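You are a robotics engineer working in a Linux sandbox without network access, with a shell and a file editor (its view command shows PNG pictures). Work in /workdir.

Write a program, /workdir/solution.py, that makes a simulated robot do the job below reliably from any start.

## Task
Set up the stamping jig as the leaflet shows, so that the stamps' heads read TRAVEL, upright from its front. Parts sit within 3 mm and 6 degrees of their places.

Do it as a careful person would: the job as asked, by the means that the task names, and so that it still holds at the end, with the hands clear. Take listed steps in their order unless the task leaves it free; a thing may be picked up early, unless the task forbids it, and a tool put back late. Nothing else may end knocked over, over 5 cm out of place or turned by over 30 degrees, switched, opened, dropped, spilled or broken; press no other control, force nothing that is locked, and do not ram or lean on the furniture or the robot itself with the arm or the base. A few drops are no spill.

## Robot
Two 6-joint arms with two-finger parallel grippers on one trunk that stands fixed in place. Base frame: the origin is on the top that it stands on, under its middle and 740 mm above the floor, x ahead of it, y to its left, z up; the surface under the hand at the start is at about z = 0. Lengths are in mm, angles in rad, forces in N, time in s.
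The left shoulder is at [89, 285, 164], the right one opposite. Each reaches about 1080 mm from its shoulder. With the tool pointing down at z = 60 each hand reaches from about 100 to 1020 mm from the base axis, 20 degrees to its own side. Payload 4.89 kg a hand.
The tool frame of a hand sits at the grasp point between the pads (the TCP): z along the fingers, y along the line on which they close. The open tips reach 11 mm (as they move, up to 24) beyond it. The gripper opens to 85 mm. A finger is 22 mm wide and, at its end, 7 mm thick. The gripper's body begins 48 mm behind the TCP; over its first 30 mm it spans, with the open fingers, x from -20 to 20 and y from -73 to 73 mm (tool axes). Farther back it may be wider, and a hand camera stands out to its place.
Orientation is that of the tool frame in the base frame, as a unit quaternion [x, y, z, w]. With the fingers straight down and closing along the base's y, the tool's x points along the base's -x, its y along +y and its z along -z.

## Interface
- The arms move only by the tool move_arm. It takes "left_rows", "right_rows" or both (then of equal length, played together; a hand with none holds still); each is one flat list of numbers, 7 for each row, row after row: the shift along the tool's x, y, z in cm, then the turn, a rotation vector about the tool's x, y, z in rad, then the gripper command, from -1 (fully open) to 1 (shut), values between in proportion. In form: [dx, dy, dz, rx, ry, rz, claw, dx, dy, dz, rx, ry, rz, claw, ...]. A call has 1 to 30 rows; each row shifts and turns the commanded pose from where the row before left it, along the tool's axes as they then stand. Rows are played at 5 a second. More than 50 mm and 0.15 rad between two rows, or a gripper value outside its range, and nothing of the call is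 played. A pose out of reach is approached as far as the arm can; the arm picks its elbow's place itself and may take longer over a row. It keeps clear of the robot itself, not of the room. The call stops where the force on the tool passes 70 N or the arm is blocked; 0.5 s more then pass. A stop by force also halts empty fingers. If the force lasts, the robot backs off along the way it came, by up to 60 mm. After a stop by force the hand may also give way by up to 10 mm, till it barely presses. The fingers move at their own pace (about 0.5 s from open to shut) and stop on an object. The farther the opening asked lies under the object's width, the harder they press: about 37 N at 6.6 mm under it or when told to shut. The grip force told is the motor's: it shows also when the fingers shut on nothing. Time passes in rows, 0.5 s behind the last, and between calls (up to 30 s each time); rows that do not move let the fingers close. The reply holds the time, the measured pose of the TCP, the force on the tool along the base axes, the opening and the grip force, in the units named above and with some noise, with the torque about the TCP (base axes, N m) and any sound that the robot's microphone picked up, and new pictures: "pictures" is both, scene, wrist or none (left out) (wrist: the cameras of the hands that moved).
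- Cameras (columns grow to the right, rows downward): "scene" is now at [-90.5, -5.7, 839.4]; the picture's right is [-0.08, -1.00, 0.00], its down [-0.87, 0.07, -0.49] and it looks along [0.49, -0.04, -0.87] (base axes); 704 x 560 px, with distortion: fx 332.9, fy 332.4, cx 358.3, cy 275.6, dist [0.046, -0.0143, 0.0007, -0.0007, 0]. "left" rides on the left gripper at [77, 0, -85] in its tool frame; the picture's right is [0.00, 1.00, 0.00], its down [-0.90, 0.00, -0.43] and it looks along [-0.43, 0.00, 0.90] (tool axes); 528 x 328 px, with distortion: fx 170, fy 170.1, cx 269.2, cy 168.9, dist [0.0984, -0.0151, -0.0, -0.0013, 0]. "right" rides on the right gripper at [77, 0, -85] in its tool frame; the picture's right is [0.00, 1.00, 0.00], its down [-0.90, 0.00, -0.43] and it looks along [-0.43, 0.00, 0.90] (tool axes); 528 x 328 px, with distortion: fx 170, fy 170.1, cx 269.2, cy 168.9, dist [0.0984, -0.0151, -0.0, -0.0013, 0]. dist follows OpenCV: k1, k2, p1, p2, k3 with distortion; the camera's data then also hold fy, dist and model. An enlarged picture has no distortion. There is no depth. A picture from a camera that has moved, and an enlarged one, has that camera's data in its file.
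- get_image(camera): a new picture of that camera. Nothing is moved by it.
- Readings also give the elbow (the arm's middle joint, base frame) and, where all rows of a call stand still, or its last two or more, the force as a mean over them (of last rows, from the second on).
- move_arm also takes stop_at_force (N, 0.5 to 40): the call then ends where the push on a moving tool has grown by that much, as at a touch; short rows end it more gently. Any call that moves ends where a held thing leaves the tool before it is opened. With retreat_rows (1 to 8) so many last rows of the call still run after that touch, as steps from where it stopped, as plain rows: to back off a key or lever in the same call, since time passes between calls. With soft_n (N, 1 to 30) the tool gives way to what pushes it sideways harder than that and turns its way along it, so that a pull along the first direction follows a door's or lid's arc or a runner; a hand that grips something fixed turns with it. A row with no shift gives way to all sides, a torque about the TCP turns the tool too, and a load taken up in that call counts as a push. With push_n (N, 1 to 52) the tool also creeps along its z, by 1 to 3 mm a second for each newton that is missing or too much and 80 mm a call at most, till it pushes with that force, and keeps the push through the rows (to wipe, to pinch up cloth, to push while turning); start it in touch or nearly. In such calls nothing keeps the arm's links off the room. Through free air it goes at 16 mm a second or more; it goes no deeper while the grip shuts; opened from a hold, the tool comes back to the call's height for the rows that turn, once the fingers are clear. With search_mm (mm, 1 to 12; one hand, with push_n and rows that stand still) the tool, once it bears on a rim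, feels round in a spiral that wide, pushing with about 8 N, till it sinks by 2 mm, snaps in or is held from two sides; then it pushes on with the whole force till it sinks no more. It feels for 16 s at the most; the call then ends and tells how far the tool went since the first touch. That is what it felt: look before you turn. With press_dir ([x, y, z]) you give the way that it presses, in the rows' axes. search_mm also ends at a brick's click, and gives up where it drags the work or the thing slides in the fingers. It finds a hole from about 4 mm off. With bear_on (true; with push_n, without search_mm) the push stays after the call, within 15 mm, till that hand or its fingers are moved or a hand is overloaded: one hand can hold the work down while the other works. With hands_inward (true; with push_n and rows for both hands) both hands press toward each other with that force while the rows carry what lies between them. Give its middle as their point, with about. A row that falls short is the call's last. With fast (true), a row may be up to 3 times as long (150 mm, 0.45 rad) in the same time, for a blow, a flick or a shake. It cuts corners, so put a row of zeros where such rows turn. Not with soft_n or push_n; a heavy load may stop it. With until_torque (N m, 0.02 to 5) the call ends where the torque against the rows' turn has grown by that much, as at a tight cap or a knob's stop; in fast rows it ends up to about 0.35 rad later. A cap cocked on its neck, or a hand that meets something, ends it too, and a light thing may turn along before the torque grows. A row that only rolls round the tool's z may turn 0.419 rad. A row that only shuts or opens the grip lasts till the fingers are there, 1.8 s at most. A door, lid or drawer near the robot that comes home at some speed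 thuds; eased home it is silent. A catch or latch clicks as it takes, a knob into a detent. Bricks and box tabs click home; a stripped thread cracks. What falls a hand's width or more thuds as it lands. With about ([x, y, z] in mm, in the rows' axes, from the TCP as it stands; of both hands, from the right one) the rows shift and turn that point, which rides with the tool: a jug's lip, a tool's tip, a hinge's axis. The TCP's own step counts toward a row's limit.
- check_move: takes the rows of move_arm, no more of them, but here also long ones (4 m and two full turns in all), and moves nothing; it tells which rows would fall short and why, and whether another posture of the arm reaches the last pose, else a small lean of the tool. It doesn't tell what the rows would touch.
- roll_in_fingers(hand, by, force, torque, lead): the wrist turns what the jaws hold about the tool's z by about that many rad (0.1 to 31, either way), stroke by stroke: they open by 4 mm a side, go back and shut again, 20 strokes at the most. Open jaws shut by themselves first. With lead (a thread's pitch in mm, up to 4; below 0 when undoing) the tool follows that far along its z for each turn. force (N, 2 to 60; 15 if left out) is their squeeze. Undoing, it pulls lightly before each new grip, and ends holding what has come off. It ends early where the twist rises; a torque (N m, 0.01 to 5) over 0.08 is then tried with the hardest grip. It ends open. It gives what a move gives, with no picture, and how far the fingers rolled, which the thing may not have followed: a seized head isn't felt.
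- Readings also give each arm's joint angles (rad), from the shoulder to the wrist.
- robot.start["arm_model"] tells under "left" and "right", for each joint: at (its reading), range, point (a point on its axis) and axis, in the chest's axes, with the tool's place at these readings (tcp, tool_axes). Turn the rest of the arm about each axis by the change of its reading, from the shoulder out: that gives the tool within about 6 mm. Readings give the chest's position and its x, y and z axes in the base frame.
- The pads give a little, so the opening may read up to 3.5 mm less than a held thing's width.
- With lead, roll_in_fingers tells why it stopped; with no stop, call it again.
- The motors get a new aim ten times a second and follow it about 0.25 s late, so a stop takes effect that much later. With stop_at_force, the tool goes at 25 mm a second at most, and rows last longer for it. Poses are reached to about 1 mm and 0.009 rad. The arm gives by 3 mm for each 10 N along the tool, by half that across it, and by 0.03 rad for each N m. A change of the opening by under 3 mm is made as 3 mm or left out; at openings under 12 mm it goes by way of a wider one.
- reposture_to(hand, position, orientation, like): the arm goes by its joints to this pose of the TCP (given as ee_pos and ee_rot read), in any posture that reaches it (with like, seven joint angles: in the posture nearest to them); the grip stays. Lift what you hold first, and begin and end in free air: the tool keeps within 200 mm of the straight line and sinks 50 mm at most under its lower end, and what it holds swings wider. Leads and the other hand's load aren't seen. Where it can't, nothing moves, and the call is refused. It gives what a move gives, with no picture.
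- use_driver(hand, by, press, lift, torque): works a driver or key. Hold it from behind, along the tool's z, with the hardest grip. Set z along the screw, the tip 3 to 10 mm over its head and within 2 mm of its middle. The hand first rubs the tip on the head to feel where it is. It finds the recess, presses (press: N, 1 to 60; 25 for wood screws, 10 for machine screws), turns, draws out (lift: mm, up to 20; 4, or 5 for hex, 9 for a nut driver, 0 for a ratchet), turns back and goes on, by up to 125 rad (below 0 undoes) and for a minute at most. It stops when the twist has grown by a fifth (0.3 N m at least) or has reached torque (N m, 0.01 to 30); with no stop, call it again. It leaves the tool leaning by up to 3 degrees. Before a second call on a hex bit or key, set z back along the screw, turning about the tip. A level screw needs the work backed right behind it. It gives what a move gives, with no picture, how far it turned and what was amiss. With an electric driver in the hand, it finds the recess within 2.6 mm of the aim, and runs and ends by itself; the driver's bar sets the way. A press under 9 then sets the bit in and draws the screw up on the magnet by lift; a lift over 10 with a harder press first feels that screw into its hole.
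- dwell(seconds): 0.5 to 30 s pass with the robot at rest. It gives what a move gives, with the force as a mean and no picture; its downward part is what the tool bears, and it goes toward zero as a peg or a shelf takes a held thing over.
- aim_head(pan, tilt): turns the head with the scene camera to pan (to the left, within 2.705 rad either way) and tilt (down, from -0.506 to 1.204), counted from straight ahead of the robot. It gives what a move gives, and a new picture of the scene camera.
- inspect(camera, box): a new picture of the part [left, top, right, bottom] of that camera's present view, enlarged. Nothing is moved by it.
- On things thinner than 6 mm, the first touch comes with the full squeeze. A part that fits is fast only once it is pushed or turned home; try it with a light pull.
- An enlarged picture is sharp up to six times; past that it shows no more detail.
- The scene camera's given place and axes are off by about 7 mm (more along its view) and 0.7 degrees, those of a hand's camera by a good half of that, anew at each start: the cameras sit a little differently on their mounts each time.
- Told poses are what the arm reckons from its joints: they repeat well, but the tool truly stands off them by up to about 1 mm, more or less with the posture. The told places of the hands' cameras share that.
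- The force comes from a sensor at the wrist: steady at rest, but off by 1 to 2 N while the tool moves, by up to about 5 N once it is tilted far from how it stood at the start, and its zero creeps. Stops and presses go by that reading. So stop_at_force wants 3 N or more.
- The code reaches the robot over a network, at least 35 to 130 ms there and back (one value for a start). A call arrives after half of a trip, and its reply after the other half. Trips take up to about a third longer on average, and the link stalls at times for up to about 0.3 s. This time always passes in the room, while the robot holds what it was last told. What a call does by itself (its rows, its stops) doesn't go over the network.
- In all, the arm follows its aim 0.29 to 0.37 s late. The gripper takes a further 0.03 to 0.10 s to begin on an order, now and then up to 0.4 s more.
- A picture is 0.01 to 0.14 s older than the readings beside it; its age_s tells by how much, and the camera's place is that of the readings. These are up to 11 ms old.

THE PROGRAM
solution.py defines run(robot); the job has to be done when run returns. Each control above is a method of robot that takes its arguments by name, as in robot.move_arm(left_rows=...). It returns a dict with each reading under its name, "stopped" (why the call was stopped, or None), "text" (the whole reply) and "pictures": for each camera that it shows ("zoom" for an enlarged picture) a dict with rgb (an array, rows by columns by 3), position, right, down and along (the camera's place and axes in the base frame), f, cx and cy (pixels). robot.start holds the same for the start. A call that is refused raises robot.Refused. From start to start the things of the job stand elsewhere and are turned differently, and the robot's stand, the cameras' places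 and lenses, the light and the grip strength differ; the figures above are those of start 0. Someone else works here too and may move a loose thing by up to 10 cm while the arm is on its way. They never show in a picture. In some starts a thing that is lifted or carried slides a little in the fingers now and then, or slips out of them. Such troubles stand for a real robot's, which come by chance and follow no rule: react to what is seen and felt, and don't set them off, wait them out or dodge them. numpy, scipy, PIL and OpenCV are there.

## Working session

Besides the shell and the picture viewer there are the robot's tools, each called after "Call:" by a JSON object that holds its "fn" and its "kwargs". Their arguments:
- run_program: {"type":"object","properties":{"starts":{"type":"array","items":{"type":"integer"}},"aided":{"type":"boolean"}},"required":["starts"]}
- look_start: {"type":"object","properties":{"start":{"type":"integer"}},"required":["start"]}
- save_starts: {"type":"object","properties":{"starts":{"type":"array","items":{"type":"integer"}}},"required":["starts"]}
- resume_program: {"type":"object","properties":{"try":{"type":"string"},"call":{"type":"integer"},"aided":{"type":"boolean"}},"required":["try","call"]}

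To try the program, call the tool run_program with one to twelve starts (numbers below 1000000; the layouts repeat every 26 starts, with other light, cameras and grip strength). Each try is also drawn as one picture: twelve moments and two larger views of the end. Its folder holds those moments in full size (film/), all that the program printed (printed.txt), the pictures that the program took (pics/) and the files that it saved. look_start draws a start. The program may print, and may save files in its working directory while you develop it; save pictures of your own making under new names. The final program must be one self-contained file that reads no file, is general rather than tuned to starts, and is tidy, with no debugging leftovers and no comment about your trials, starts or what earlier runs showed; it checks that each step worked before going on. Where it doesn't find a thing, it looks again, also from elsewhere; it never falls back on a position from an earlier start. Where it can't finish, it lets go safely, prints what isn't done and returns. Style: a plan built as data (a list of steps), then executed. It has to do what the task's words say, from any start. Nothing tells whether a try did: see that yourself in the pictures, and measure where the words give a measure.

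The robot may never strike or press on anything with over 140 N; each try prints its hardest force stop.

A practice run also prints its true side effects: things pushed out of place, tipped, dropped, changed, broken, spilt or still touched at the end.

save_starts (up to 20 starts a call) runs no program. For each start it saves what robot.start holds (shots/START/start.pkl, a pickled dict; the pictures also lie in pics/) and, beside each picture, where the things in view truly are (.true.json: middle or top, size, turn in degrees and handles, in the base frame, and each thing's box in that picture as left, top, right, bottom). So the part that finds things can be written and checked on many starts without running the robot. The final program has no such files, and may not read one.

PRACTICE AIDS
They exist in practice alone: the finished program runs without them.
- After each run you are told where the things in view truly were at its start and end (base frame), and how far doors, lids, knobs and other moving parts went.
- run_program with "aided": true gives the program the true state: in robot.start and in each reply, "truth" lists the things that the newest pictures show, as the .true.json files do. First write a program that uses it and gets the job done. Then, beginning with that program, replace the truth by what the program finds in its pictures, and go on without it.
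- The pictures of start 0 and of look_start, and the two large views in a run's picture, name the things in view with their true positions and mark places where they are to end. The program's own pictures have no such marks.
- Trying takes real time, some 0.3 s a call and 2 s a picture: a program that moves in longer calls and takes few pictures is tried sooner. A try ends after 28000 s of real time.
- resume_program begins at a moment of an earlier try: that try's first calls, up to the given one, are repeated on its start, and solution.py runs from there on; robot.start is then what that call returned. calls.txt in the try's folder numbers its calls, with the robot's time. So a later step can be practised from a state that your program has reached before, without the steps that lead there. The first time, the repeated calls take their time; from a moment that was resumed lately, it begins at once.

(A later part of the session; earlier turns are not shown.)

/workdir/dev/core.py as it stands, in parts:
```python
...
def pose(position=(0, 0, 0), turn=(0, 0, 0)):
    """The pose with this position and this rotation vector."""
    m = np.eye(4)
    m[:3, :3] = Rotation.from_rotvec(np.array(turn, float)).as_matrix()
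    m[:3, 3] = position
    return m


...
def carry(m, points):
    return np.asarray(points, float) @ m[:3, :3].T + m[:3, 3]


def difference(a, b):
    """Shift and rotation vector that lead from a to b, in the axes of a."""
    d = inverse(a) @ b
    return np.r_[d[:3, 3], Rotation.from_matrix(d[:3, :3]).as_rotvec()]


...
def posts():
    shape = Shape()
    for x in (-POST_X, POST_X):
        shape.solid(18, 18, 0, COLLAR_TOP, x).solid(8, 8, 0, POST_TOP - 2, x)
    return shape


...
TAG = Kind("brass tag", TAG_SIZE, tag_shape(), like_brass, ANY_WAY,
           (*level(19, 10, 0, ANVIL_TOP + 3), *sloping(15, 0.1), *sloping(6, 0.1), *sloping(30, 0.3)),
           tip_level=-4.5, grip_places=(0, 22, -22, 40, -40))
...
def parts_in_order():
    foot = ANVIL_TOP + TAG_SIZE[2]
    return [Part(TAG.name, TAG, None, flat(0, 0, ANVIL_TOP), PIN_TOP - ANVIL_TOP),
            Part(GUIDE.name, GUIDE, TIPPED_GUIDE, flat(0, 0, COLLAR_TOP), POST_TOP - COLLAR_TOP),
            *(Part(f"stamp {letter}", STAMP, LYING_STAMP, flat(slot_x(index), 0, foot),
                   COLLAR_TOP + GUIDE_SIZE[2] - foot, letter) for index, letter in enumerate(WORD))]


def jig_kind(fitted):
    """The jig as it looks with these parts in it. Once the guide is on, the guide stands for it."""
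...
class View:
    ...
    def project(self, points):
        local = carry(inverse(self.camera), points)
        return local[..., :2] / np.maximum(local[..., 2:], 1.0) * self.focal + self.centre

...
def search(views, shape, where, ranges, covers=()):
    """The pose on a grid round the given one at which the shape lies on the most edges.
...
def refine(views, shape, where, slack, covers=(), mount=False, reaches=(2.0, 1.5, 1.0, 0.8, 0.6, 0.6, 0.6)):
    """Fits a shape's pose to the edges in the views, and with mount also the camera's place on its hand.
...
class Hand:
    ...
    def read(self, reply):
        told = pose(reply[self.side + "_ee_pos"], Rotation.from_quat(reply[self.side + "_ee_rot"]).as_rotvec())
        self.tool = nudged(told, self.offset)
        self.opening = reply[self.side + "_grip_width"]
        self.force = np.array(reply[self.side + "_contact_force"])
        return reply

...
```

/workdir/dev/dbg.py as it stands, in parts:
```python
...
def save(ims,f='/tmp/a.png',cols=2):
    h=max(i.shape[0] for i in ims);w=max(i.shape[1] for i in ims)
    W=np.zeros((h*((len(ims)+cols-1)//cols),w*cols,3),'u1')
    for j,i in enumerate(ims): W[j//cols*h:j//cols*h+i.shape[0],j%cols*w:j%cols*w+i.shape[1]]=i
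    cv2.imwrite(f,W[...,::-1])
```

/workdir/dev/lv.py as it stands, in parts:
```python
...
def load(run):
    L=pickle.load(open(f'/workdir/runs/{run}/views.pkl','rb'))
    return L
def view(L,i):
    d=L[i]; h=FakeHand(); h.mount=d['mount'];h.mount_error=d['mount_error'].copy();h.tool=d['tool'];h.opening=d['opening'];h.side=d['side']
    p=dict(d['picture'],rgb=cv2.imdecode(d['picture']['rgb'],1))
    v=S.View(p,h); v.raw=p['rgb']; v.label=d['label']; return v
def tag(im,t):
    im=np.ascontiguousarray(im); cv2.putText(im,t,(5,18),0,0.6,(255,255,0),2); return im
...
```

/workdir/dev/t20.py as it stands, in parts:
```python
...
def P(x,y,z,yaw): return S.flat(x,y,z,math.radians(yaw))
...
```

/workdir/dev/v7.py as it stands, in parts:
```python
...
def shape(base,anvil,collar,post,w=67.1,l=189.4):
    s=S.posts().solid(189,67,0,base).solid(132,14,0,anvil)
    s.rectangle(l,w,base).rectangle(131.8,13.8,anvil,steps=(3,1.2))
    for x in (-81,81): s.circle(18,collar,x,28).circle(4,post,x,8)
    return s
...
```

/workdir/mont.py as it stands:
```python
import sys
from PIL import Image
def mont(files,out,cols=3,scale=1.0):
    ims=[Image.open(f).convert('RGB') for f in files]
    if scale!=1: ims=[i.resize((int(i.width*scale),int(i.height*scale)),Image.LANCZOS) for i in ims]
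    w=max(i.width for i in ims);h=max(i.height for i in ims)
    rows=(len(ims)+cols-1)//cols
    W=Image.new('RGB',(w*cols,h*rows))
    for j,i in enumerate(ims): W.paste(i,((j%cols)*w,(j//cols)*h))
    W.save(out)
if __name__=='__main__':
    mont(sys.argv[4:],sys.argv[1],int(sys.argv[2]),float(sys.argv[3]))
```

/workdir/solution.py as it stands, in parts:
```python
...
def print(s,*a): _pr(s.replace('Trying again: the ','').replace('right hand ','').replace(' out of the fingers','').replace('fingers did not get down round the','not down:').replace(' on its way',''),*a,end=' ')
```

```bash
cd /workdir; sed -n 140,175p runs/048_start12/trace.txt | cut -c1-230; echo; sed -n 130,158p runs/048_start8/trace.txt | cut -c1-230; echo;  sed -n 135,156p runs/048_start2/trace.txt | cut -c1-230; cat dev/lv.py
```

```text
 254.6       settle_on ((v57, v58), brass tag) -> Fit[212.5 117.8 -5.4 | 172.8 -0.5 -4.8] s=0.99 n=180 
 259.1       settle_on ((v59, v60), brass tag) -> Fit[211.6 117.0 -1.9 | 172.5 1.2 -0.8] s=1.00 n=227 
 259.1     locate  -> brass tag20.0[211.6 117.0 -1.9 | 172.5 1.2 -0.8](v59, v60) 
 259.1     refine ((v59, v60)) -> Fit[211.4 116.7 -0.0 | 172.7 -0.0 0.0] s=1.00 n=226 
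 259.1   find  -> brass tag20.0[211.4 116.7 -0.0 | 172.7 -0.0 0.0](v59, v60) 
 266.0   > choose_grasp (brass tag, brass tag20.0[211.4 116.7 -0.0 | 172.7 -0.0 0.0](v59, v60), <<run_path>.Clutter object at 0x7fd9f46f0510>)
 266.0   choose_grasp  ->  
 266.0   > pick (brass tag, brass tag20.0[211.4 116.7 -0.0 | 172.7 -0.0 0.0](v59, v60), )
 271.2     set_opening (31.00) -> None 31.3
 276.9     > look_again (brass tag20.0[211.4 116.7 -0.0 | 172.7 -0.0 0.0](v59, v60))
 276.9       refine ((v59, v60, v63, v64)) -> Fit[212.1 116.6 -0.8 | 172.7 -0.2 0.5] s=0.91 n=437 
 276.9       refine ((v63, v64)) -> Fit[212.1 116.5 -0.8 | 172.7 -0.2 0.5] s=1.00 n=212 
 276.9       refine ((v59, v60, v63, v64)) -> Fit[212.1 116.6 -0.0 | 172.7 0.0 0.0] s=0.83 n=437 
 276.9     look_again  -> brass tag20.0[212.1 116.6 -0.0 | 172.7 0.0 0.0](v59, v60, v63, v64) 
 281.3     line_up () -> None [ 0.5 -0.1  1.  -3.6  0.6  2.1]
 284.8       STOPPED stopped in row 14 (right hand): the force on the tool changed by as much as was asked; the commanded pose now lies on the row's line, as far along as the tool got [246.4, 112.6, 24.4] [3.0, 0.0, -1.0] 31.3
 284.8     sink (28.50, 2.00, 6) -> True [246.8 112.2 23.9 | -7.2 45.0 0.3] F=[ 3.  0. -1.]
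 287.0     set_opening (0) -> None 20.0
 288.1   > put (brass tag)
 293.3       refine ((v65, v66)) -> Fit[292.2 25.0 97.0 | -176.1 -0.2 -0.2] s=0.97 n=169 
 293.3     measure_grip () -> None [-7.0 1.0 -43.1 | -179.3 44.9 0.3]
 293.3     > measure_jig ()
 293.3       refine ((v67, v68)) -> Fit[268.5 -13.5 -0.0 | -176.4 0.0 -0.0] s=0.90 n=127 
 293.3     measure_jig  -> True 
 301.0     line_up () -> None [ 0.  -0.5  0.7  0.9 -0.7 -2. ]
 303.3     sink (7.32, 1.00, 7) -> False [304.0 -12.0 53.4 | 2.9 45.0 -0.4] F=[ 2.9  0.6 -2.7]
 303.3     sink (-0.18, 2.00, 9) -> False [304.0 -12.0 53.4 | 2.9 45.0 -0.4] F=[ 2.9  0.6 -2.7]
 305.2       STOPPED stopped in row 7 (right hand): the force on the tool changed by as much as was asked; the commanded pose now lies on the row's line, as far along as the tool got [303.6, -12.1, 49.9] [3.0, -0.2, -1.5] 20.0
 305.2     sink (10.82, 1.00, 6) -> True [304.0 -12.2 49.4 | 2.9 45.1 -0.4] F=[ 3.  -0.2 -1.5]
 305.2     > let_go ()
 306.6       set_opening (30.00) -> None 30.4
 310.5       set_opening (56.00) -> None 56.3
 310.5   > is_seated (brass tag)
 310.5     refine ((v69, v70)) -> Fit[268.9 -13.2 24.4 | -176.4 0.1 -0.0] s=0.97 n=256 
 310.5   is_seated  -> True 
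 310.5 > install (stamp guide)

 214.0   > pick (brass tag, brass tag20.0[335.9 -72.3 -0.0 | 56.1 0.0 -0.0](v52, v53), )
 219.8     set_opening (31.00) -> None 31.2
 225.6     > look_again (brass tag20.0[335.9 -72.3 -0.0 | 56.1 0.0 -0.0](v52, v53))
 225.6       refine ((v52, v53, v56, v57)) -> Fit[336.1 -72.3 -0.9 | 56.2 -0.2 -1.5] s=1.00 n=412 
 225.6       refine ((v56, v57)) -> Fit[336.1 -72.3 -0.9 | 56.2 -0.2 -1.5] s=1.00 n=183 
 225.6       refine ((v52, v53, v56, v57)) -> Fit[336.0 -72.2 -0.0 | 56.2 -0.0 -0.0] s=0.90 n=377 
 225.6     look_again  -> brass tag20.0[336.0 -72.2 -0.0 | 56.2 -0.0 -0.0](v52, v53, v56, v57) 
 227.8     line_up () -> None [ 0.5 -0.3 -0.3  0.4  3.2  0.7]
 231.6       STOPPED stopped in row 15 (right hand): the force on the tool changed by as much as was asked; the commanded pose now lies on the row's line, as far along as the tool got [329.7, -81.6, 24.5] [1.5, 2.5, 2.2] 31.2
 231.6     sink (28.50, 2.00, 6) -> True [330.0 -80.5 23.7 | 56.1 45.0 -0.0] F=[1.5 2.5 2.2]
 233.9     set_opening (0) -> None 20.0
 235.0   > put (brass tag)
 239.7       refine ((v58, v59)) -> Fit[258.9 6.5 96.2 | 48.0 -0.0 0.3] s=0.95 n=83 
 239.7     measure_grip () -> None [24.7 0.8 -11.9 | 0.7 -45.3 -0.3]
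 239.7     > measure_jig ()
 239.7       refine ((v60, v61)) -> Fit[298.9 -3.6 -0.0 | 47.8 0.0 0.0] s=0.93 n=85 
 239.7     measure_jig  -> True 
 249.0     line_up () -> None [ 0.5 -0.2 -0.  -0.8  4.8 -4.6]
 251.6     sink (8.04, 1.00, 7) -> False [293.0 -10.3 53.4 | 47.4 45.1 -0.4] F=[0.4 1.6 1.9]
 251.6     sink (-0.45, 2.00, 9) -> False [293.0 -10.3 53.4 | 47.4 45.1 -0.4] F=[0.4 1.6 1.9]
 253.3       STOPPED stopped in row 6 (right hand): the force on the tool changed by as much as was asked; the commanded pose now lies on the row's line, as far along as the tool got [292.5, -11.5, 51.9] [0.7, 1.7, 1.7] 20.0
 253.3     sink (10.55, 1.00, 6) -> True [293.0 -10.5 51.2 | 47.4 45.2 -0.3] F=[0.7 1.7 1.7]
 253.3     > let_go ()
 254.6       set_opening (30.00) -> None 30.4
 258.6       set_opening (56.00) -> None 56.3
 258.6   > is_seated (brass tag)
 258.6     refine ((v62, v63)) -> Fit[298.9 -2.5 25.2 | 48.1 -0.1 -0.0] s=0.99 n=201 
 258.6   is_seated  -> True 
 258.6 > install (stamp guide)

 240.1     line_up () -> None [-0.1 -0.1  0.1  2.3  3.  -3.5]
 243.8       STOPPED stopped in row 15 (right hand): the force on the tool changed by as much as was asked; the commanded pose now lies on the row's line, as far along as the tool got [194.3, -63.2, 24.5] [-0.6, 3.2, 3.2] 31.1
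 243.8     sink (28.50, 2.00, 6) -> True [193.4 -62.9 24.0 | 90.9 45.1 -0.2] F=[-0.6  3.2  3.2]
 246.2     set_opening (0) -> None 19.9
 247.3   > put (brass tag)
 251.3       refine ((v54, v55)) -> Fit[223.4 -5.6 97.5 | 88.8 -0.5 0.1] s=1.00 n=96 
 251.3     measure_grip () -> None [36.8 -0.3 2.7 | -1.1 -46.0 0.8]
 251.3     > measure_jig ()
 251.3       refine ((v56, v57)) -> Fit[260.9 30.4 0.0 | -91.3 0.0 0.0] s=0.95 n=73 
 251.3     measure_jig  -> True 
 260.9     line_up () -> None [-0.3 -0.4  0.1  1.5  1.  -2.1]
 263.2     sink (7.84, 1.00, 7) -> False [260.4 3.6 52.0 | 89.5 45.8 -0.0] F=[-1.3  2.8  3.9]
 263.2     sink (-0.53, 2.00, 9) -> False [260.4 3.6 52.0 | 89.5 45.8 -0.0] F=[-1.3  2.8  3.9]
 264.8       STOPPED stopped in row 5 (right hand): the force on the tool changed by as much as was asked; the commanded pose now lies on the row's line, as far along as the tool got [261.4, 3.3, 50.9] [-0.3, 3.0, 3.6] 19.9
 264.8     sink (10.47, 1.00, 6) -> True [260.4 3.8 50.2 | 89.3 46.1 -0.2] F=[-0.3  3.   3.6]
 264.8     > let_go ()
 266.1       set_opening (29.90) -> None 30.5
 270.0       set_opening (56.00) -> None 56.3
 270.0   > is_seated (brass tag)
 270.0     refine ((v58, v59)) -> Fit[261.6 31.4 25.3 | -91.3 -0.0 0.0] s=0.99 n=178 
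 270.0   is_seated  -> True 
 270.0 > install (stamp guide)
import sys,pickle,cv2,numpy as np,math
sys.path.insert(0,'/workdir/dev')
import core as S
from dbg import *
def load(run):
    L=pickle.load(open(f'/workdir/runs/{run}/views.pkl','rb'))
    return L
def view(L,i):
    d=L[i]; h=FakeHand(); h.mount=d['mount'];h.mount_error=d['mount_error'].copy();h.tool=d['tool'];h.opening=d['opening'];h.side=d['side']
    p=dict(d['picture'],rgb=cv2.imdecode(d['picture']['rgb'],1))
    v=S.View(p,h); v.raw=p['rgb']; v.label=d['label']; return v
def tag(im,t):
    im=np.ascontiguousarray(im); cv2.putText(im,t,(5,18),0,0.6,(255,255,0),2); return im
if __name__=='__main__':
    import glob
    run=glob.glob('/workdir/runs/%s*'%sys.argv[1])[0].split('/')[-1]
    L=load(run); cols=int(sys.argv[2])
    save([tag(view(L,int(i)).raw.copy(),i) for i in sys.argv[3:]],cols=cols)
```

```bash
cd /workdir; python3 dev/lv.py 048_start12 2 69 70; cp /tmp/a.png /tmp/a1.png; python3 dev/lv.py 048_start8 2 62 63; cp /tmp/a.png /tmp/a2.png; python3 dev/lv.py 048_start2 2 58 59; cp /tmp/a.png /tmp/a3.png; python3 mont.py /tmp/a.png 1 1 /tmp/a1.png /tmp/a2.png /tmp/a3.png; python3 -c "
from PIL import Image; print(Image.open('/tmp/a.png').size)"
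```

```text
(1056, 984)
```

View /tmp/a.png

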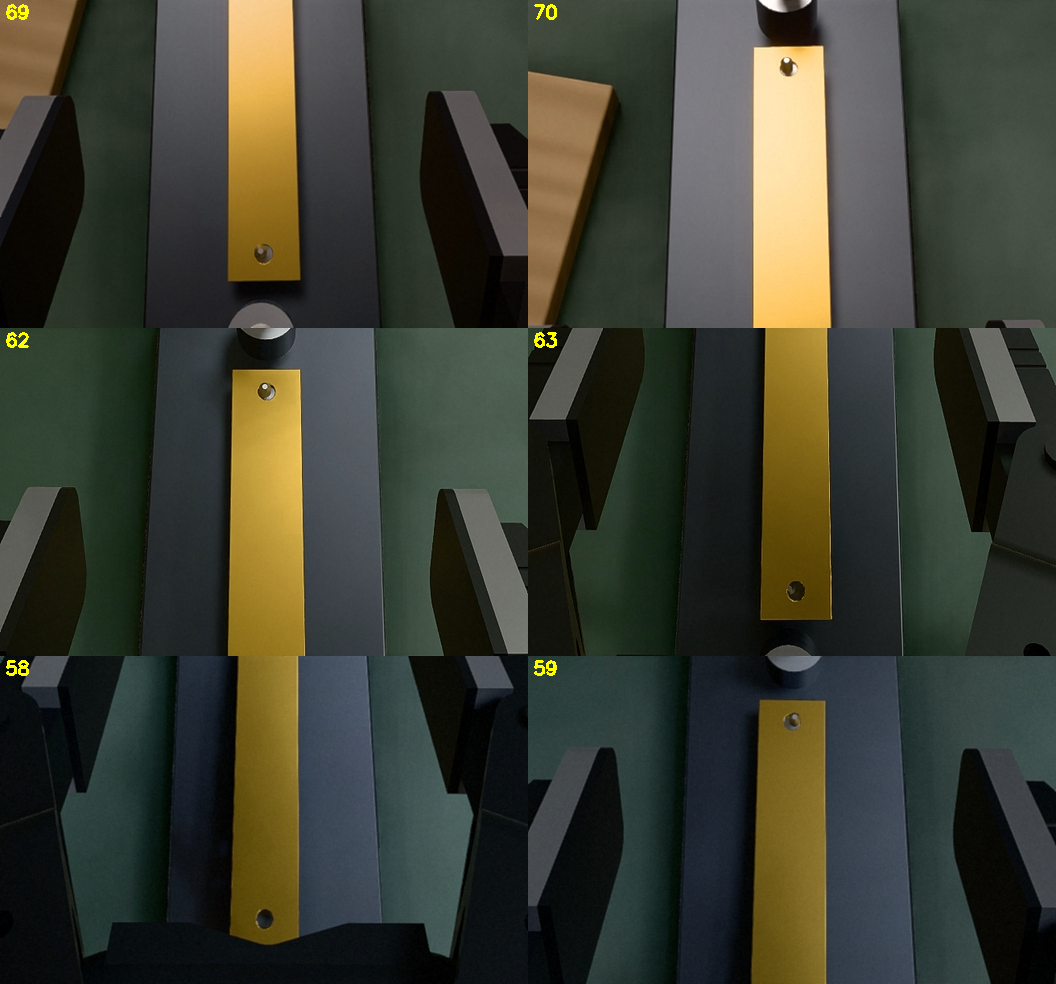

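```bash
cd /workdir; cat dev/t20.py | head -30; cat dev/p3_fit.py | sed -n 60,170p
```

```text
import sys,time; sys.path.insert(0,'/workdir/dev')
from lv import *
from scipy.spatial.transform import Rotation
def fm(m): return '[%.1f %.1f %.1f | %.1f %.1f %.1f]'%(*m[:3,3],*Rotation.from_matrix(m[:3,:3]).as_euler('ZYX',degrees=True))
def P(x,y,z,yaw): return S.flat(x,y,z,math.radians(yaw))
if __name__=='__main__':
  for run,ids,g in [('014_start12',(37,38),P(331.4,-265.1,10,75)),('014_start12',(44,45),P(335.7,-267.9,10,75)),('014_start12',(48,49),P(334.1,-263.5,10,75)),
    ('014_start5',(69,70),P(333.3,-289.7,10,117)),('014_start5',(74,75),P(362,-250,10,105)),('014_start5',(77,78),P(366.1,-263.1,10,105)),('014_start5',(88,89),P(369.3,-264.1,10,105)),('014_start5',(96,97),P(369.1,-260.1,10,105)),
    ('014_start5',(79,80),P(339.4,-173.5,10,108)),('016_start6',(26,27),P(303,-397,10,86)),('016_start6',(28,29),P(295,-397,10,86))]:
    L=load(run); V=[view(L,i) for i in ids]; out=''
    for k in (S.GUIDE,S.TIPPED_GUIDE):
        t=time.time(); f=S.settle_on(V,k,g); out+='  %s %.2f n%d %.1fs'%(fm(f.pose),f.score,f.count,time.time()-t)
    print(run[4:],ids,out)
  L=load('014_start24');V=[view(L,85),view(L,86)]
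  f=S.settle_on(V,S.jig_kind(S.parts_in_order()),P(238.3,124.7,0,63));print(fm(f.pose),f.score)
    STEP = 0.5

    def __init__(self, view, shape, where, reach, covers=()):
        eye = view.camera[:3, 3]
        world = carry(where, shape.points)
        seen = view.sees(world) & ~hidden(shape.points, carry(inverse(where), eye), shape.solids)
        for frame, solids in covers:
            seen &= ~hidden(carry(inverse(frame), world), carry(inverse(frame), eye), solids)
        self.view, self.points = view, shape.points[seen]
        if not seen.any():
            return
        world = world[seen]
        self.pixels = view.project(world)
        along = unit(view.project(world + 0.1 * shape.tangents[seen] @ where[:3, :3].T) - self.pixels)
        self.normals = along[:, ::-1] * (1, -1)
        self.scale = view.focal / carry(inverse(view.camera), world)[:, 2]
        span = math.ceil((reach * self.scale.max() + 4) / self.STEP)
        self.offsets = np.arange(-span, span + 1) * self.STEP
        across = self.pixels[:, None] + self.offsets[:, None] * self.normals[:, None]
        colour = np.mean([sample(view.image, across + k * along[:, None]) for k in (-1.5, 0, 1.5)], axis=0)
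        self.slope = np.linalg.norm(np.gradient(colour, self.STEP, axis=1), axis=2)
        contrast = self.slope / (np.linalg.norm(colour, axis=2) + 60)
        self.strength = contrast ** 2 / (contrast ** 2 + 0.04 ** 2)

    def motion(self, where):
        """Pixels that each point goes across its edge for a shift or turn of the thing, and of the camera."""
        to_camera = inverse(self.view.camera) @ where
        local = carry(to_camera, self.points)
        push = np.c_[self.normals, -(self.normals * local[:, :2]).sum(1) / local[:, 2]] * self.scale[:, None]
        own = push @ to_camera[:3, :3]
        return np.c_[own, np.cross(self.points, own)], -np.c_[push, np.cross(local, push)]

    def nearest(self, reach):
        """The offset in pixels of the likeliest edge near each point, and how clear that edge is."""
        window = np.maximum(reach * self.scale, 1.5)[:, None]
        slope = self.slope
        peak = (slope >= np.roll(slope, 1, 1)) & (slope > np.roll(slope, -1, 1)) & (np.abs(self.offsets) <= window)
        merit = peak * np.sqrt(slope) * self.strength * np.exp(-(self.offsets / window) ** 2)
        rows, best = np.arange(len(slope)), merit[:, 1:-1].argmax(1) + 1
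        before, top, after = slope[rows, best - 1], slope[rows, best], slope[rows, best + 1]
        fine = np.clip(0.5 * (before - after) / np.minimum(before - 2 * top + after, -1e-6), -1, 1)
        return self.offsets[best] + fine * self.STEP, peak[rows, best] * self.strength[rows, best]


def edges_in(views, shape, where, reach, covers):
    found = [Edges(view, shape, where, reach, covers) for view in views]
    return [edges for edges in found if len(edges.points)]


def search(views, shape, where, ranges, covers=()):
    """The pose on a grid round the given one at which the shape lies on the most edges.

    ranges maps an axis (0 to 2 shifts, 3 to 5 turns) to how far it is searched either way.
    """
    radius = np.linalg.norm(shape.points, axis=1).max()
    sizes = {axis: span * (radius if axis > 2 else 1) for axis, span in ranges.items()}
    spacing = max(0.6, (np.prod([2 * size for size in sizes.values()]) / 6000) ** (1 / len(sizes)))
    ticks = [np.linspace(-ranges[a], ranges[a], 2 * math.ceil(sizes[a] / spacing) + 1) if a in ranges else [0.0]
             for a in range(6)]
    grid = np.stack(np.meshgrid(*ticks), -1).reshape(-1, 6)
    merit = np.zeros(len(grid))
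    for edges in edges_in(views, shape, where, 0.75 * sum(sizes.values()), covers):
        blur = max(0.35 * spacing * edges.scale.mean() / Edges.STEP, 1.0)
        strength = cv2.GaussianBlur(edges.strength.astype(np.float32), (0, 1), blur)
        columns = np.rint((edges.motion(where)[0] @ grid.T - edges.offsets[0]) / Edges.STEP).astype(int)
        merit += np.take_along_axis(strength, np.clip(columns, 0, len(edges.offsets) - 1), 1).sum(0)
    best = grid[merit.argmax()]
    return where @ pose(best[:3], best[3:])


GOOD_FIT, SURE_FIT = 0.6, 0.85


@dataclass
class Fit:
    pose: np.ndarray
    score: float
    count: int


def refine(views, shape, where, slack, covers=(), mount=False, reaches=(2.0, 1.5, 1.0, 0.8, 0.6, 0.6, 0.6)):
    """Fits a shape's pose to the edges in the views, and with mount also the camera's place on its hand.

    slack tells how far the pose may be off along and about its own axes. The score is the
    share of the visible edge points that lie on a clear edge.
    """
    if not views:
        return Fit(where, 0.0, 0)
    hand, first = views[0].hand, where
    stiffness = 1 / np.r_[slack, [8.0] * 3 + [0.012] * 3 if mount else [1e-6] * 6] ** 2
    score, count = 0.0, 0
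    for reach in reaches:
        found = edges_in(views, shape, where, reach, covers)
        if not found:
            break
        rates = np.vstack([np.hstack(edges.motion(where)) for edges in found])
        offsets, clear = np.hstack([edges.nearest(reach) for edges in found])
        scale = np.hstack([edges.scale for edges in found])
        tolerance = np.maximum(0.35 * reach * scale, 0.6)
        strayed = np.r_[difference(first, where), difference(np.eye(4), hand.mount_error) * mount]
        step = np.zeros(12)
        for _ in range(4):
            weights = 0.25 * clear / (1 + ((offsets - rates @ step) / tolerance) ** 2)
            step = np.linalg.solve(rates.T * weights @ rates + np.diag(stiffness),
                                   rates.T @ (weights * offsets) - stiffness * strayed)
        where = where @ pose(step[:3], step[3:6])
        if mount:
            hand.mount_error = hand.mount_error @ pose(step[6:9], step[9:])
        on_edge = np.abs(offsets - rates @ step) < np.maximum(0.4 * scale, 1.0)
        score, count = float(np.mean(on_edge & (clear > 0.3))), len(offsets)
    return Fit(where, score, count)
```

```bash
cd /workdir; cat > dev/t65.py <<'E'
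import sys,glob,re; sys.path.insert(0,'/workdir/dev')
from t20 import *
parts=S.parts_in_order()
for pat in sys.argv[1:]:
  for d in sorted(glob.glob('/workdir/runs/%s*'%pat)):
    run=d.split('/')[-1]
    try: T=open(d+'/trace.txt').read().split('\n')
    except: continue
    L=None
    for i,l in enumerate(T):
        if '> is_seated (brass tag)' in l:
            m=re.search(r'refine \(\((v\d+(?:, v\d+)*)\)\) -> Fit\[(\S+) (\S+) (\S+) \| (\S+)',T[i+1])
            if not m: continue
            sinks=[t for t in T[max(i-9,0):i] if ' sink (' in t]
            h='';slant=''
            if sinks and 'True' in sinks[-1] and len(sinks)>1:
                d0=float(re.search(r'sink \((\S+),',sinks[-1])[1])-8
                z0=float(re.search(r'-> \S+ \[\S+ \S+ (\S+) ',sinks[-2])[1]); z1=float(re.search(r'-> \S+ \[\S+ \S+ (\S+) ',sinks[-1])[1])
                h='%.1f'%(d0+z1-z0); slant=re.search(r'\| \S+ (\S+)',sinks[-1])[1]
            L=L or load(run)
            V=[view(L,int(v[1:])) for v in m[1].split(', ')]
            g=P(float(m[2]),float(m[3]),0,float(m[5]))
            jk=S.jig_kind(parts[:1])
            j=S.refine(V,jk.shape,g,S.LEVEL)
            t=S.refine(V,S.TAG.shape,j.pose@parts[0].seat,(10,10,5,1e-4,0.05,0.1),[(j.pose,S.posts().solids)])
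            t2=S.refine(V,S.TAG.shape,j.pose@parts[0].seat,(10,10,0.5,1e-4,0.005,0.1),[(j.pose,S.posts().solids)])
            e=S.difference(j.pose@parts[0].seat,t.pose); e2=S.difference(j.pose@parts[0].seat,t2.pose)
            print(run,'sl',slant,'h',h,'J%.2f'%j.score,'free',np.round(e[:3],1),'p%.1f y%.1f'%tuple(np.degrees(e[4:])),'%.2f'%t.score,'pinned',np.round(e2[:2],1))
E
python3 dev/t65.py 048 043 044 045 2>&1 | cut -c1-150
```

```text
048_start12 sl 45.1 h -1.2 J0.82 free [-0.6 -0.4 -1.3] p-0.4 y0.0 0.98 pinned [-0.6 -0.4]
048_start2 sl 46.1 h 0.7 J0.91 free [-1.3  1.3  3.5] p1.7 y-0.8 1.00 pinned [-0.9  1.3]
048_start4 sl 45.2 h -0.1 J1.00 free [-1.3  0.6  2.5] p0.1 y-0.5 1.00 pinned [-0.6  0.6]
048_start5 sl 48.1 h 0.4 J0.98 free [-0.1 -0.2  0.8] p0.1 y0.3 0.94 pinned [ 0.  -0.2]
048_start8 sl 45.2 h 0.4 J0.95 free [0.2 0.8 2. ] p-3.0 y0.5 1.00 pinned [0.8 0.8]
043_start26 sl -0.1 h -0.5 J0.87 free [0.3 0.5 0.5] p0.6 y-0.0 0.99 pinned [0.2 0.5]
043_start27 sl -0.0 h -0.5 J0.93 free [-0.1 -0.4  0.6] p-0.7 y0.3 0.99 pinned [-0.2 -0.4]
043_start28 sl 0.2 h 0.1 J0.96 free [0.9 0.5 1.3] p-1.2 y-0.4 0.98 pinned [0.7 0.5]
043_start29 sl -0.3 h -0.3 J0.89 free [-0.   0.2  1.1] p-1.1 y0.1 1.00 pinned [-0.1  0.2]
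043_start30 sl 0.1 h -0.8 J1.00 free [-0.7  0.9  0.6] p0.5 y0.0 1.00 pinned [-0.7  0.9]
043_start31 sl -0.3 h 0.2 J0.86 free [0.4 0.3 2.2] p-0.9 y0.1 0.96 pinned [0.1 0.3]
043_start32 sl 0.1 h -0.2 J0.90 free [ 0.4 -0.   1.1] p-0.8 y0.0 0.99 pinned [ 0.2 -0. ]
043_start33 sl 0.2 h 0.1 J0.89 free [-0.  -0.5  1.1] p-0.9 y0.1 1.00 pinned [-0.2 -0.5]
043_start34 sl 45.1 h -1.0 J1.00 free [ 0.6 -0.6  1.1] p-1.5 y0.3 0.98 pinned [ 0.8 -0.6]
043_start35 sl 0.2 h -0.2 J0.97 free [-0.6  0.5  1.3] p1.2 y-0.1 0.96 pinned [-0.1  0.6]
043_start36 sl 1.7 h 1.8 J0.94 free [-0.5  0.2  1.7] p1.4 y-0.3 0.99 pinned [-0.3  0.1]
043_start37 sl 0.1 h -0.6 J0.92 free [ 0.3 -0.2  2.3] p-1.5 y0.1 1.00 pinned [-0.  -0.2]
044_start38 sl 0.3 h -1.1 J0.97 free [-0.1 -0.3 -0.6] p-0.2 y-0.1 0.99 pinned [-0.2 -0.3]
044_start39 sl -0.2 h -0.3 J0.95 free [-0.2 -0.7  0.9] p0.9 y-0.2 1.00 pinned [-0.1 -0.7]
044_start40 sl -0.1 h -0.1 J0.91 free [0.  0.4 0.8] p-0.2 y-0.5 0.95 pinned [-0.   0.4]
044_start41 sl 0.3 h -1.4 J0.97 free [-0.2  0.5 -1.1] p-0.6 y-0.1 1.00 pinned [-0.3  0.5]
044_start42 sl 0.0 h 0.2 J0.90 free [0.2 0.3 1.1] p-1.0 y0.2 0.99 pinned [0.1 0.3]
044_start43 sl 0.1 h 0.4 J0.82 free [1.  0.4 1.1] p-1.2 y-0.2 1.00 pinned [0.8 0.4]
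044_start44 sl 0.4 h -0.6 J0.71 free [-0.1  0.8  1.8] p0.5 y0.5 0.96 pinned [0.1 0.8]
044_start45 sl -0.1 h -0.3 J0.90 free [-0.  -0.3  1.2] p-0.5 y-0.1 0.96 pinned [-0.2 -0.3]
044_start46 sl 0.1 h -0.9 J0.77 free [-0.1  0.3  1.1] p-0.5 y-0.0 0.98 pinned [-0.2  0.3]
044_start47 sl -0.0 h -0.3 J0.84 free [0.2 0.6 0.5] p0.5 y0.2 1.00 pinned [0.2 0.6]
044_start49 sl -0.1 h -0.6 J0.96 free [-0.7  0.4 -0. ] p0.3 y0.2 0.99 pinned [-0.7  0.4]
044_start50 sl 0.4 h 1.3 J0.81 free [-0.6  0.2  2.9] p2.1 y0.3 0.99 pinned [-0.2  0.2]
045_start51 sl 0.4 h -0.0 J0.82 free [-0.6 -0.3  1.2] p1.1 y0.0 1.00 pinned [-0.3 -0.3]
045_start52 sl 0.1 h -0.6 J0.96 free [-0.6 -0.8  1.2] p1.6 y0.0 0.98 pinned [-0.7 -0.8]
045_start53 sl 45.6 h 0.2 J0.90 free [0.3 0.2 0.5] p1.4 y-0.1 1.00 pinned [0.3 0.3]
045_start54 sl -0.2 h -0.1 J0.92 free [ 0.  -0.6  0.6] p-0.5 y0.2 0.99 pinned [-0.  -0.6]
045_start55 sl -0.1 h -0.6 J0.92 free [ 0.3 -0.3  1. ] p-0.8 y0.3 0.99 pinned [ 0.2 -0.3]
045_start56 sl 0.1 h -0.3 J0.95 free [-0.1  0.6  1.4] p1.2 y0.3 1.00 pinned [0.1 0.6]
045_start57 sl -0.5 h 0.5 J0.84 free [0.4 0.1 2.1] p-0.9 y-0.1 0.95 pinned [0.2 0. ]
045_start58 sl 0.2 h -0.5 J0.82 free [0.5 0.2 2. ] p-1.6 y-0.6 0.99 pinned [0.4 0.2]
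045_start59 sl 0.1 h -0.2 J0.83 free [0.4 0.  0.5] p-0.5 y-0.0 1.00 pinned [0.3 0. ]
045_start60 sl -0.2 h 0.8 J0.91 free [-1.1  0.1  2.8] p2.0 y0.2 0.99 pinned [-0.8  0.1]
045_start61 sl 0.0 h -0.5 J0.72 free [-1.2  0.4  1.5] p1.1 y0.3 0.98 pinned [-0.8  0.4]
045_start62 sl -0.1 h -0.9 J0.89 free [ 0.8 -0.4  0.3] p-0.7 y0.3 1.00 pinned [ 0.8 -0.4]
```

```bash
cd /workdir; python3 - <<'E'
import sys; sys.path.insert(0,'dev')
from t20 import *
ims=[]
for run,ids,g in [('048_start2',(58,59),P(261.6,31.4,27,-91.3)),('048_start8',(62,63),P(298.9,-2.5,27,48.1)),('048_start12',(69,70),P(268.9,-13.2,27,-176.4)),('048_start12',(67,68),P(268.9,-13.2,27,-176.4)),('048_start2',(56,57),P(261.6,31.4,27,-91.3)),('048_start8',(60,61),P(298.9,-2.5,27,48.1))]:
    L=load(run)
    for i in ids:
        v=view(L,i)
        for x in (-59,59):
            p=v.project(S.carry(g,[(x,0,0)]))[0]
            h,w=v.raw.shape[:2]
            if 15<p[0]<w-15 and 15<p[1]<h-15:
                c=cv2.getRectSubPix(v.raw,(50,50),tuple(map(float,p)))
                ims.append(tag(cv2.resize(c,(250,250),interpolation=cv2.INTER_CUBIC),'%s %d'%(run[9:],i)))
save(ims,cols=4)
E
```

```text
(no output)
```

View /tmp/a.png

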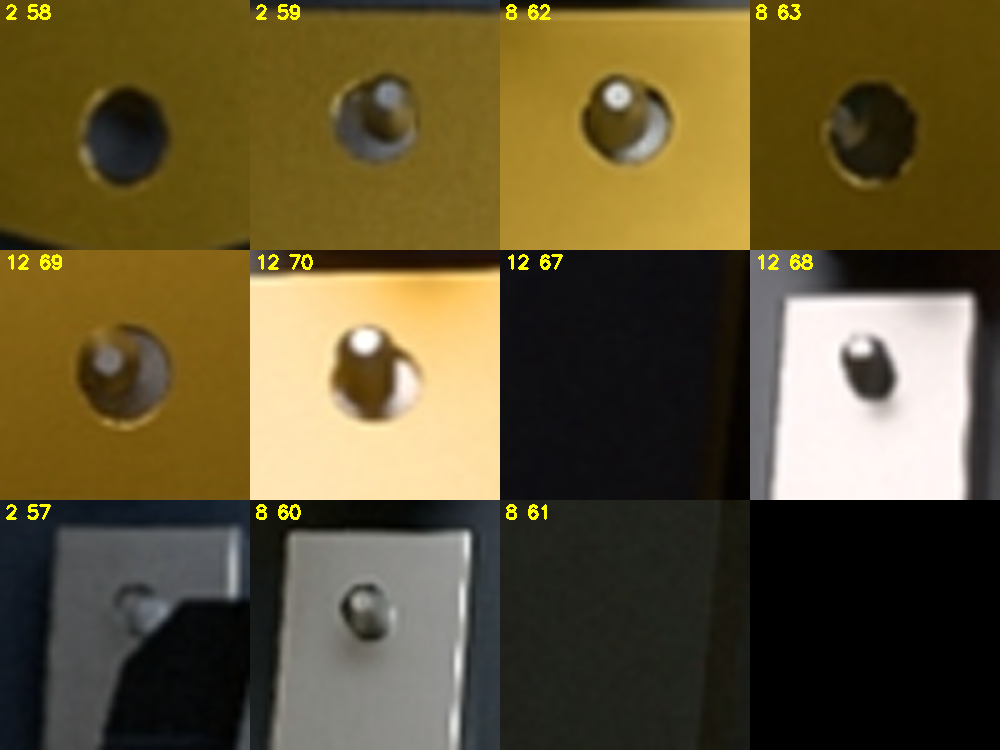

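```bash
cd /workdir; grep -n "EXP\|^.\{7\} *!\|drag\|> locate\|> find" runs/048_start10/trace.txt | cut -c1-170 | head -30; awk '$1>200 && $1<290' runs/048_start10/trace.txt | cut -c1-170 | head -50
```

```text
4:  16.9   > locate ((jig), None)
27:  50.7   > find (brass tag)
28:  50.7     > locate ((brass tag), None)
52:  84.7     EXP drop at 11 of 16
55:  91.0     EXP truth [('long brass tag', [284.0, -67.0, 17.0], -99.0, 0)]
56:  91.0   ! put the brass tag slipped out of the fingers
59:  94.7   > find (brass tag)
60:  94.7     > locate ((brass tag), [283.0 -2.3 0.0 | 77.1 0.0 0.0])
78: 127.7   ! pick the fingers did not get down round the brass tag
81: 132.4   > find (brass tag)
82: 132.4     > locate ((brass tag), [283.7 -66.5 16.0 | 80.8 0.1 -2.0])
97: 164.6   ! pick the fingers did not get down round the brass tag
101: 169.3     > find (brass tag)
102: 169.3       > locate ((brass tag), [284.0 -66.3 16.0 | 81.0 -0.4 -1.2])
106: 172.9     > drag_clear (brass tag, brass tag20.0[283.7 -66.1 16.2 | 80.9 -0.5 -0.9](v41, v42))
112: 204.7   > find (brass tag)
113: 204.7     > locate ((brass tag), [229.4 -57.5 0.0 | 80.9 0.0 0.0])
139: 263.1     ! locate the brass tag was not found
140: 263.1   ! find the brass tag was not found
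143: 267.7   > find (brass tag)
144: 267.7     > locate ((brass tag), [229.4 -57.5 0.0 | 80.9 0.0 0.0])
159: 311.1     ! locate the brass tag was not found
160: 311.1   ! find the brass tag was not found
163: 316.0   > find (brass tag)
164: 316.0     > locate ((brass tag), [229.4 -57.5 0.0 | 80.9 0.0 0.0])
188: 370.4     ! locate the brass tag was not found
189: 370.4   ! find the brass tag was not found
190: 370.4 ! install the brass tag was not found
 204.7         set_opening (56.00) -> None 56.4
 204.7   > find (brass tag)
 204.7     > locate ((brass tag), [229.4 -57.5 0.0 | 80.9 0.0 0.0])
 209.5       settle_on ((v45, v46), brass tag) -> Fit[230.5 -60.8 32.1 | 88.4 17.4 2.3] s=0.01 n=225 
 209.5       sight (v47, brass tag, 190) -> ([265.3 -62.4 19.0 | 75.0 0.0 0.0]) 
 209.5       settle_on ((v48, v49), brass tag) -> Fit[279.0 -65.1 -5.1 | 76.7 1.6 -0.7] s=0.50 n=154 
 216.4       sight (v50, brass tag, 290) -> () 
 220.6       sight (v51, brass tag, 290) -> () 
 226.2       sight (v52, brass tag, 290) -> ([274.0 517.2 19.0 | 12.0 0.0 0.0], [302.8 473.4 19.0 | 78.0 0.0 0.0], [251.8 458.0 19.0 | 105.0 0.0 0.0]) 
 226.2       settle_on ((v53, v54), brass tag) -> Fit[275.1 503.9 25.8 | 14.9 18.4 0.8] s=0.10 n=247 
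 226.2       settle_on ((v55, v56), brass tag) -> Fit[304.7 471.2 21.1 | 73.0 14.5 -1.7] s=0.30 n=338 
 226.2       settle_on ((v57, v58), brass tag) -> Fit[253.3 465.0 2.1 | 112.1 3.8 0.5] s=0.17 n=272 
 235.6       sight (v59, brass tag, 290) -> () 
 241.1       sight (v60, brass tag, 290) -> () 
 245.4       sight (v61, brass tag, 290) -> () 
 249.9       sight (v62, brass tag, 290) -> ([265.5 -61.0 19.0 | 81.0 0.0 0.0]) 
 249.9       settle_on ((v63, v64), brass tag) -> Fit[275.5 -52.2 11.2 | 74.3 8.2 -11.1] s=0.65 n=173 
 249.9       > look_from_aside (brass tag20.0[275.5 -52.2 11.2 | 74.3 8.2 -11.1](v63, v64))
 254.4         > look_again (brass tag20.0[275.5 -52.2 11.2 | 74.3 8.2 -11.1](v63, v64))
 254.4           refine ((v63, v64, v65, v66)) -> Fit[277.5 -60.1 1.1 | 76.9 0.9 -14.5] s=0.77 n=303 
 254.4           refine ((v65, v66)) -> Fit[277.5 -60.1 1.1 | 76.9 0.9 -14.5] s=0.76 n=152 
 254.4           refine ((v63, v64, v65, v66)) -> Fit[276.8 -60.9 -0.0 | 77.2 0.0 -0.0] s=0.59 n=302 
 254.4         look_again  -> brass tag20.0[276.8 -60.9 -0.0 | 77.2 0.0 -0.0](v63, v64, v65, v66) 
 254.4       look_from_aside  -> brass tag20.0[276.8 -60.9 -0.0 | 77.2 0.0 -0.0](v63, v64, v65, v66) 
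 259.1       settle_on ((v67, v68), brass tag) -> Fit[271.1 -82.9 13.6 | 75.9 7.7 -4.9] s=0.81 n=118 
 259.1       sight (v69, brass tag, 190) -> () 
 263.1       settle_on ((v70, v71), brass tag) -> Fit[273.5 -73.8 53.6 | 74.2 15.4 -8.6] s=0.62 n=173 
 263.1       sight (v72, brass tag, 190) -> () 
 263.1     ! locate the brass tag was not found
 263.1   ! find the brass tag was not found
 263.1   > back_off ()
 267.7     set_opening (56.00) -> None 56.4
 267.7   > find (brass tag)
 267.7     > locate ((brass tag), [229.4 -57.5 0.0 | 80.9 0.0 0.0])
 270.5       settle_on ((v73, v74), brass tag) -> Fit[230.6 -65.7 29.4 | 86.6 17.5 1.7] s=0.00 n=227 
 270.5       sight (v75, brass tag, 190) -> ([264.5 -65.3 19.0 | 75.0 0.0 0.0]) 
 270.5       settle_on ((v76, v77), brass tag) -> Fit[280.6 -65.1 -9.2 | 78.0 -2.1 -1.0] s=0.49 n=155 
 277.5       sight (v78, brass tag, 290) -> () 
 281.8       sight (v79, brass tag, 290) -> () 
 287.3       sight (v80, brass tag, 290) -> ([274.0 517.2 19.0 | 12.0 0.0 0.0], [302.8 473.4 19.0 | 78.0 0.0 0.0], [250.3 457.6 19.0 | 105.0 0.0 0.0]) 
 287.3       settle_on ((v81, v82), brass tag) -> Fit[285.6 525.2 -0.5 | 19.3 -5.4 -0.4] s=0.10 n=247 
 287.3       settle_on ((v83, v84), brass tag) -> Fit[304.4 470.5 21.2 | 73.0 16.2 -1.4] s=0.29 n=348 
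 287.3       settle_on ((v85, v86), brass tag) -> Fit[253.3 440.1 37.8 | 109.7 19.4 -1.0] s=0.22 n=296 
```

```bash
cd /workdir; grep -n "install\|EXP\|^.\{7\} *!\|> drag\|find_stray\|> stand_up\|STOPPED" runs/048_start4/trace.txt | grep -v "as much as" | cut -c1-170 | sed -n 12,60p
```

```text
204: 326.1   > stand_up (stamp guide, stamp guide28.0[344.5 -24.5 0.0 | 94.3 0.0 -0.0](v71, v72))
212: 349.0     ! pick the stamp guide is no longer where it was seen
213: 349.0   ! stand_up the stamp guide is no longer where it was seen
231: 374.3   > stand_up (stamp guide, stamp guide28.0[338.8 49.8 0.0 | 94.6 0.0 -0.0](v84, v85))
261: 440.7   > stand_up (stamp guide, stamp guide28.0[129.8 101.1 0.0 | 89.9 0.0 -0.0](v92, v93))
342: 610.8 > install (stamp T)
356: 634.6     EXP drop at 9 of 10
359: 640.5     EXP truth [('letter t stamp', [227.0, 111.0, 32.0], -95.0, 35)]
360: 640.5   ! put the stamp T slipped out of the fingers
364: 644.0     > find_stray (stamp T)
459: 720.1     find_stray  -> stamp12.0[297.1 14.2 -0.0 | 90.8 0.0 0.0](v196, v202) 
461: 720.1   > stand_up (stamp T, stamp12.0[297.1 14.2 -0.0 | 90.8 0.0 0.0](v196, v202))
467: 737.9     ! pick the right hand met something on its way
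468: 737.9   ! stand_up the right hand met something on its way
472: 742.6     > find_stray (stamp T)
716: 950.4     ! find_stray the stamp T was not found
717: 950.4   ! find the stamp T was not found
721: 954.7     > find_stray (stamp T)
961:1155.1     find_stray  -> stamp12.0[433.0 287.1 10.5 | 83.9 3.6 -3.4](v602, v621) 
963:1155.1   > stand_up (stamp T, stamp12.0[433.0 287.1 10.5 | 83.9 3.6 -3.4](v602, v621))
971:1175.9     ! pick the stamp T is no longer where it was seen
972:1175.9   ! stand_up the stamp T is no longer where it was seen
976:1181.1     > find_stray (stamp T)
1026:1219.1     find_stray  -> stamp12.0[283.8 139.6 23.5 | 89.4 5.0 -0.7](v659, v666) 
1028:1219.1   > stand_up (stamp T, stamp12.0[283.8 139.6 23.5 | 89.4 5.0 -0.7](v659, v666))
1034:1238.5     ! pick the right hand met something on its way
1035:1238.5   ! stand_up the right hand met something on its way
1040:1243.1       > find_stray (stamp T)
1149:1327.4       find_stray  -> stamp12.0[285.0 21.8 24.2 | 88.9 9.4 -8.0](v756, v762) 
1151:1327.4     > drag_clear (stamp T, stamp12.0[285.0 21.8 24.2 | 88.9 9.4 -8.0](v756, v762))
1157:1357.6     > find_stray (stamp T)
1231:1414.8     find_stray  -> stamp12.0[291.7 19.1 -0.0 | 90.0 -0.0 0.0](v820, v826) 
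1233:1414.8   > stand_up (stamp T, stamp12.0[291.7 19.1 -0.0 | 90.0 -0.0 0.0](v820, v826))
1239:1432.5     ! pick the right hand met something on its way
1240:1432.5   ! stand_up the right hand met something on its way
1244:1437.1     > find_stray (stamp T)
1382:1553.1     find_stray  -> stamp12.0[485.9 37.8 -0.0 | 76.2 0.0 -0.0](v934, v946) 
1384:1553.1   > stand_up (stamp T, stamp12.0[485.9 37.8 -0.0 | 76.2 0.0 -0.0](v934, v946))
1390:1569.6     ! pick the right hand met something on its way
1391:1569.6   ! stand_up the right hand met something on its way
1396:1573.2       > find_stray (stamp T)
1596:1717.7       ! find_stray the stamp T was not found
1597:1717.7     ! find the stamp T was not found
1598:1717.7   ! make_room the stamp T was not found
1602:1745.6     > find_stray (stamp T)
1820:1941.4     ! find_stray the stamp T was not found
1821:1941.4   ! find the stamp T was not found
1822:1941.4 ! install the stamp T was not found
1823:1941.4 > install (stamp R)
```

```bash
cd /workdir; python3 dev/lv.py 048_start10 3 41 42 47 63 64 67; cp /tmp/a.png /tmp/a1.png; python3 dev/lv.py 048_start4 3 132 133 134; cp /tmp/a.png /tmp/a2.png; python3 mont.py /tmp/a.png 1 0.7 /tmp/a1.png /tmp/a2.png; sed -n 362,375p runs/048_start4/trace.txt | cut -c1-150
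```

```text
 644.0     set_opening (56.00) -> None 56.4
 644.0   > find (stamp T)
 644.0     > find_stray (stamp T)
 646.7       > standing_stray (stamp T, [211.36615205 122.9915237 ], 130)
 646.7         standing_stamp (v121, 80) -> None 
 646.7         standing_stamp (v122, 80) -> None 
 646.7         standing_stamp (v123, 80) -> None 
 646.7         standing_stamp (v124, 80) -> None 
 646.7       sight (v125, stamp, 190) -> ([397.4 70.5 14.0 | 90.0 0.0 0.0], [398.9 105.0 14.0 | 90.0 0.0 0.0]) 
 646.7       settle_on ((v126), stamp) -> Fit[420.5 70.5 -6.6 | 88.5 -1.9 5.7] s=0.42 n=137 
 646.7       settle_on ((v127), stamp) -> Fit[426.6 109.6 -10.1 | 85.6 0.8 6.2] s=0.46 n=143 
 646.7       settle_on ((v128), stamp) -> Fit[223.3 63.9 45.5 | 83.9 25.4 -2.5] s=0.49 n=143 
 646.7       settle_on ((v129), stamp) -> Fit[230.7 97.5 10.5 | 93.9 -15.9 0.0] s=0.46 n=99 
 646.7       settle_on ((v130), stamp) -> Fit[222.3 68.3 49.5 | -83.8 25.2 2.2] s=0.50 n=117 
```

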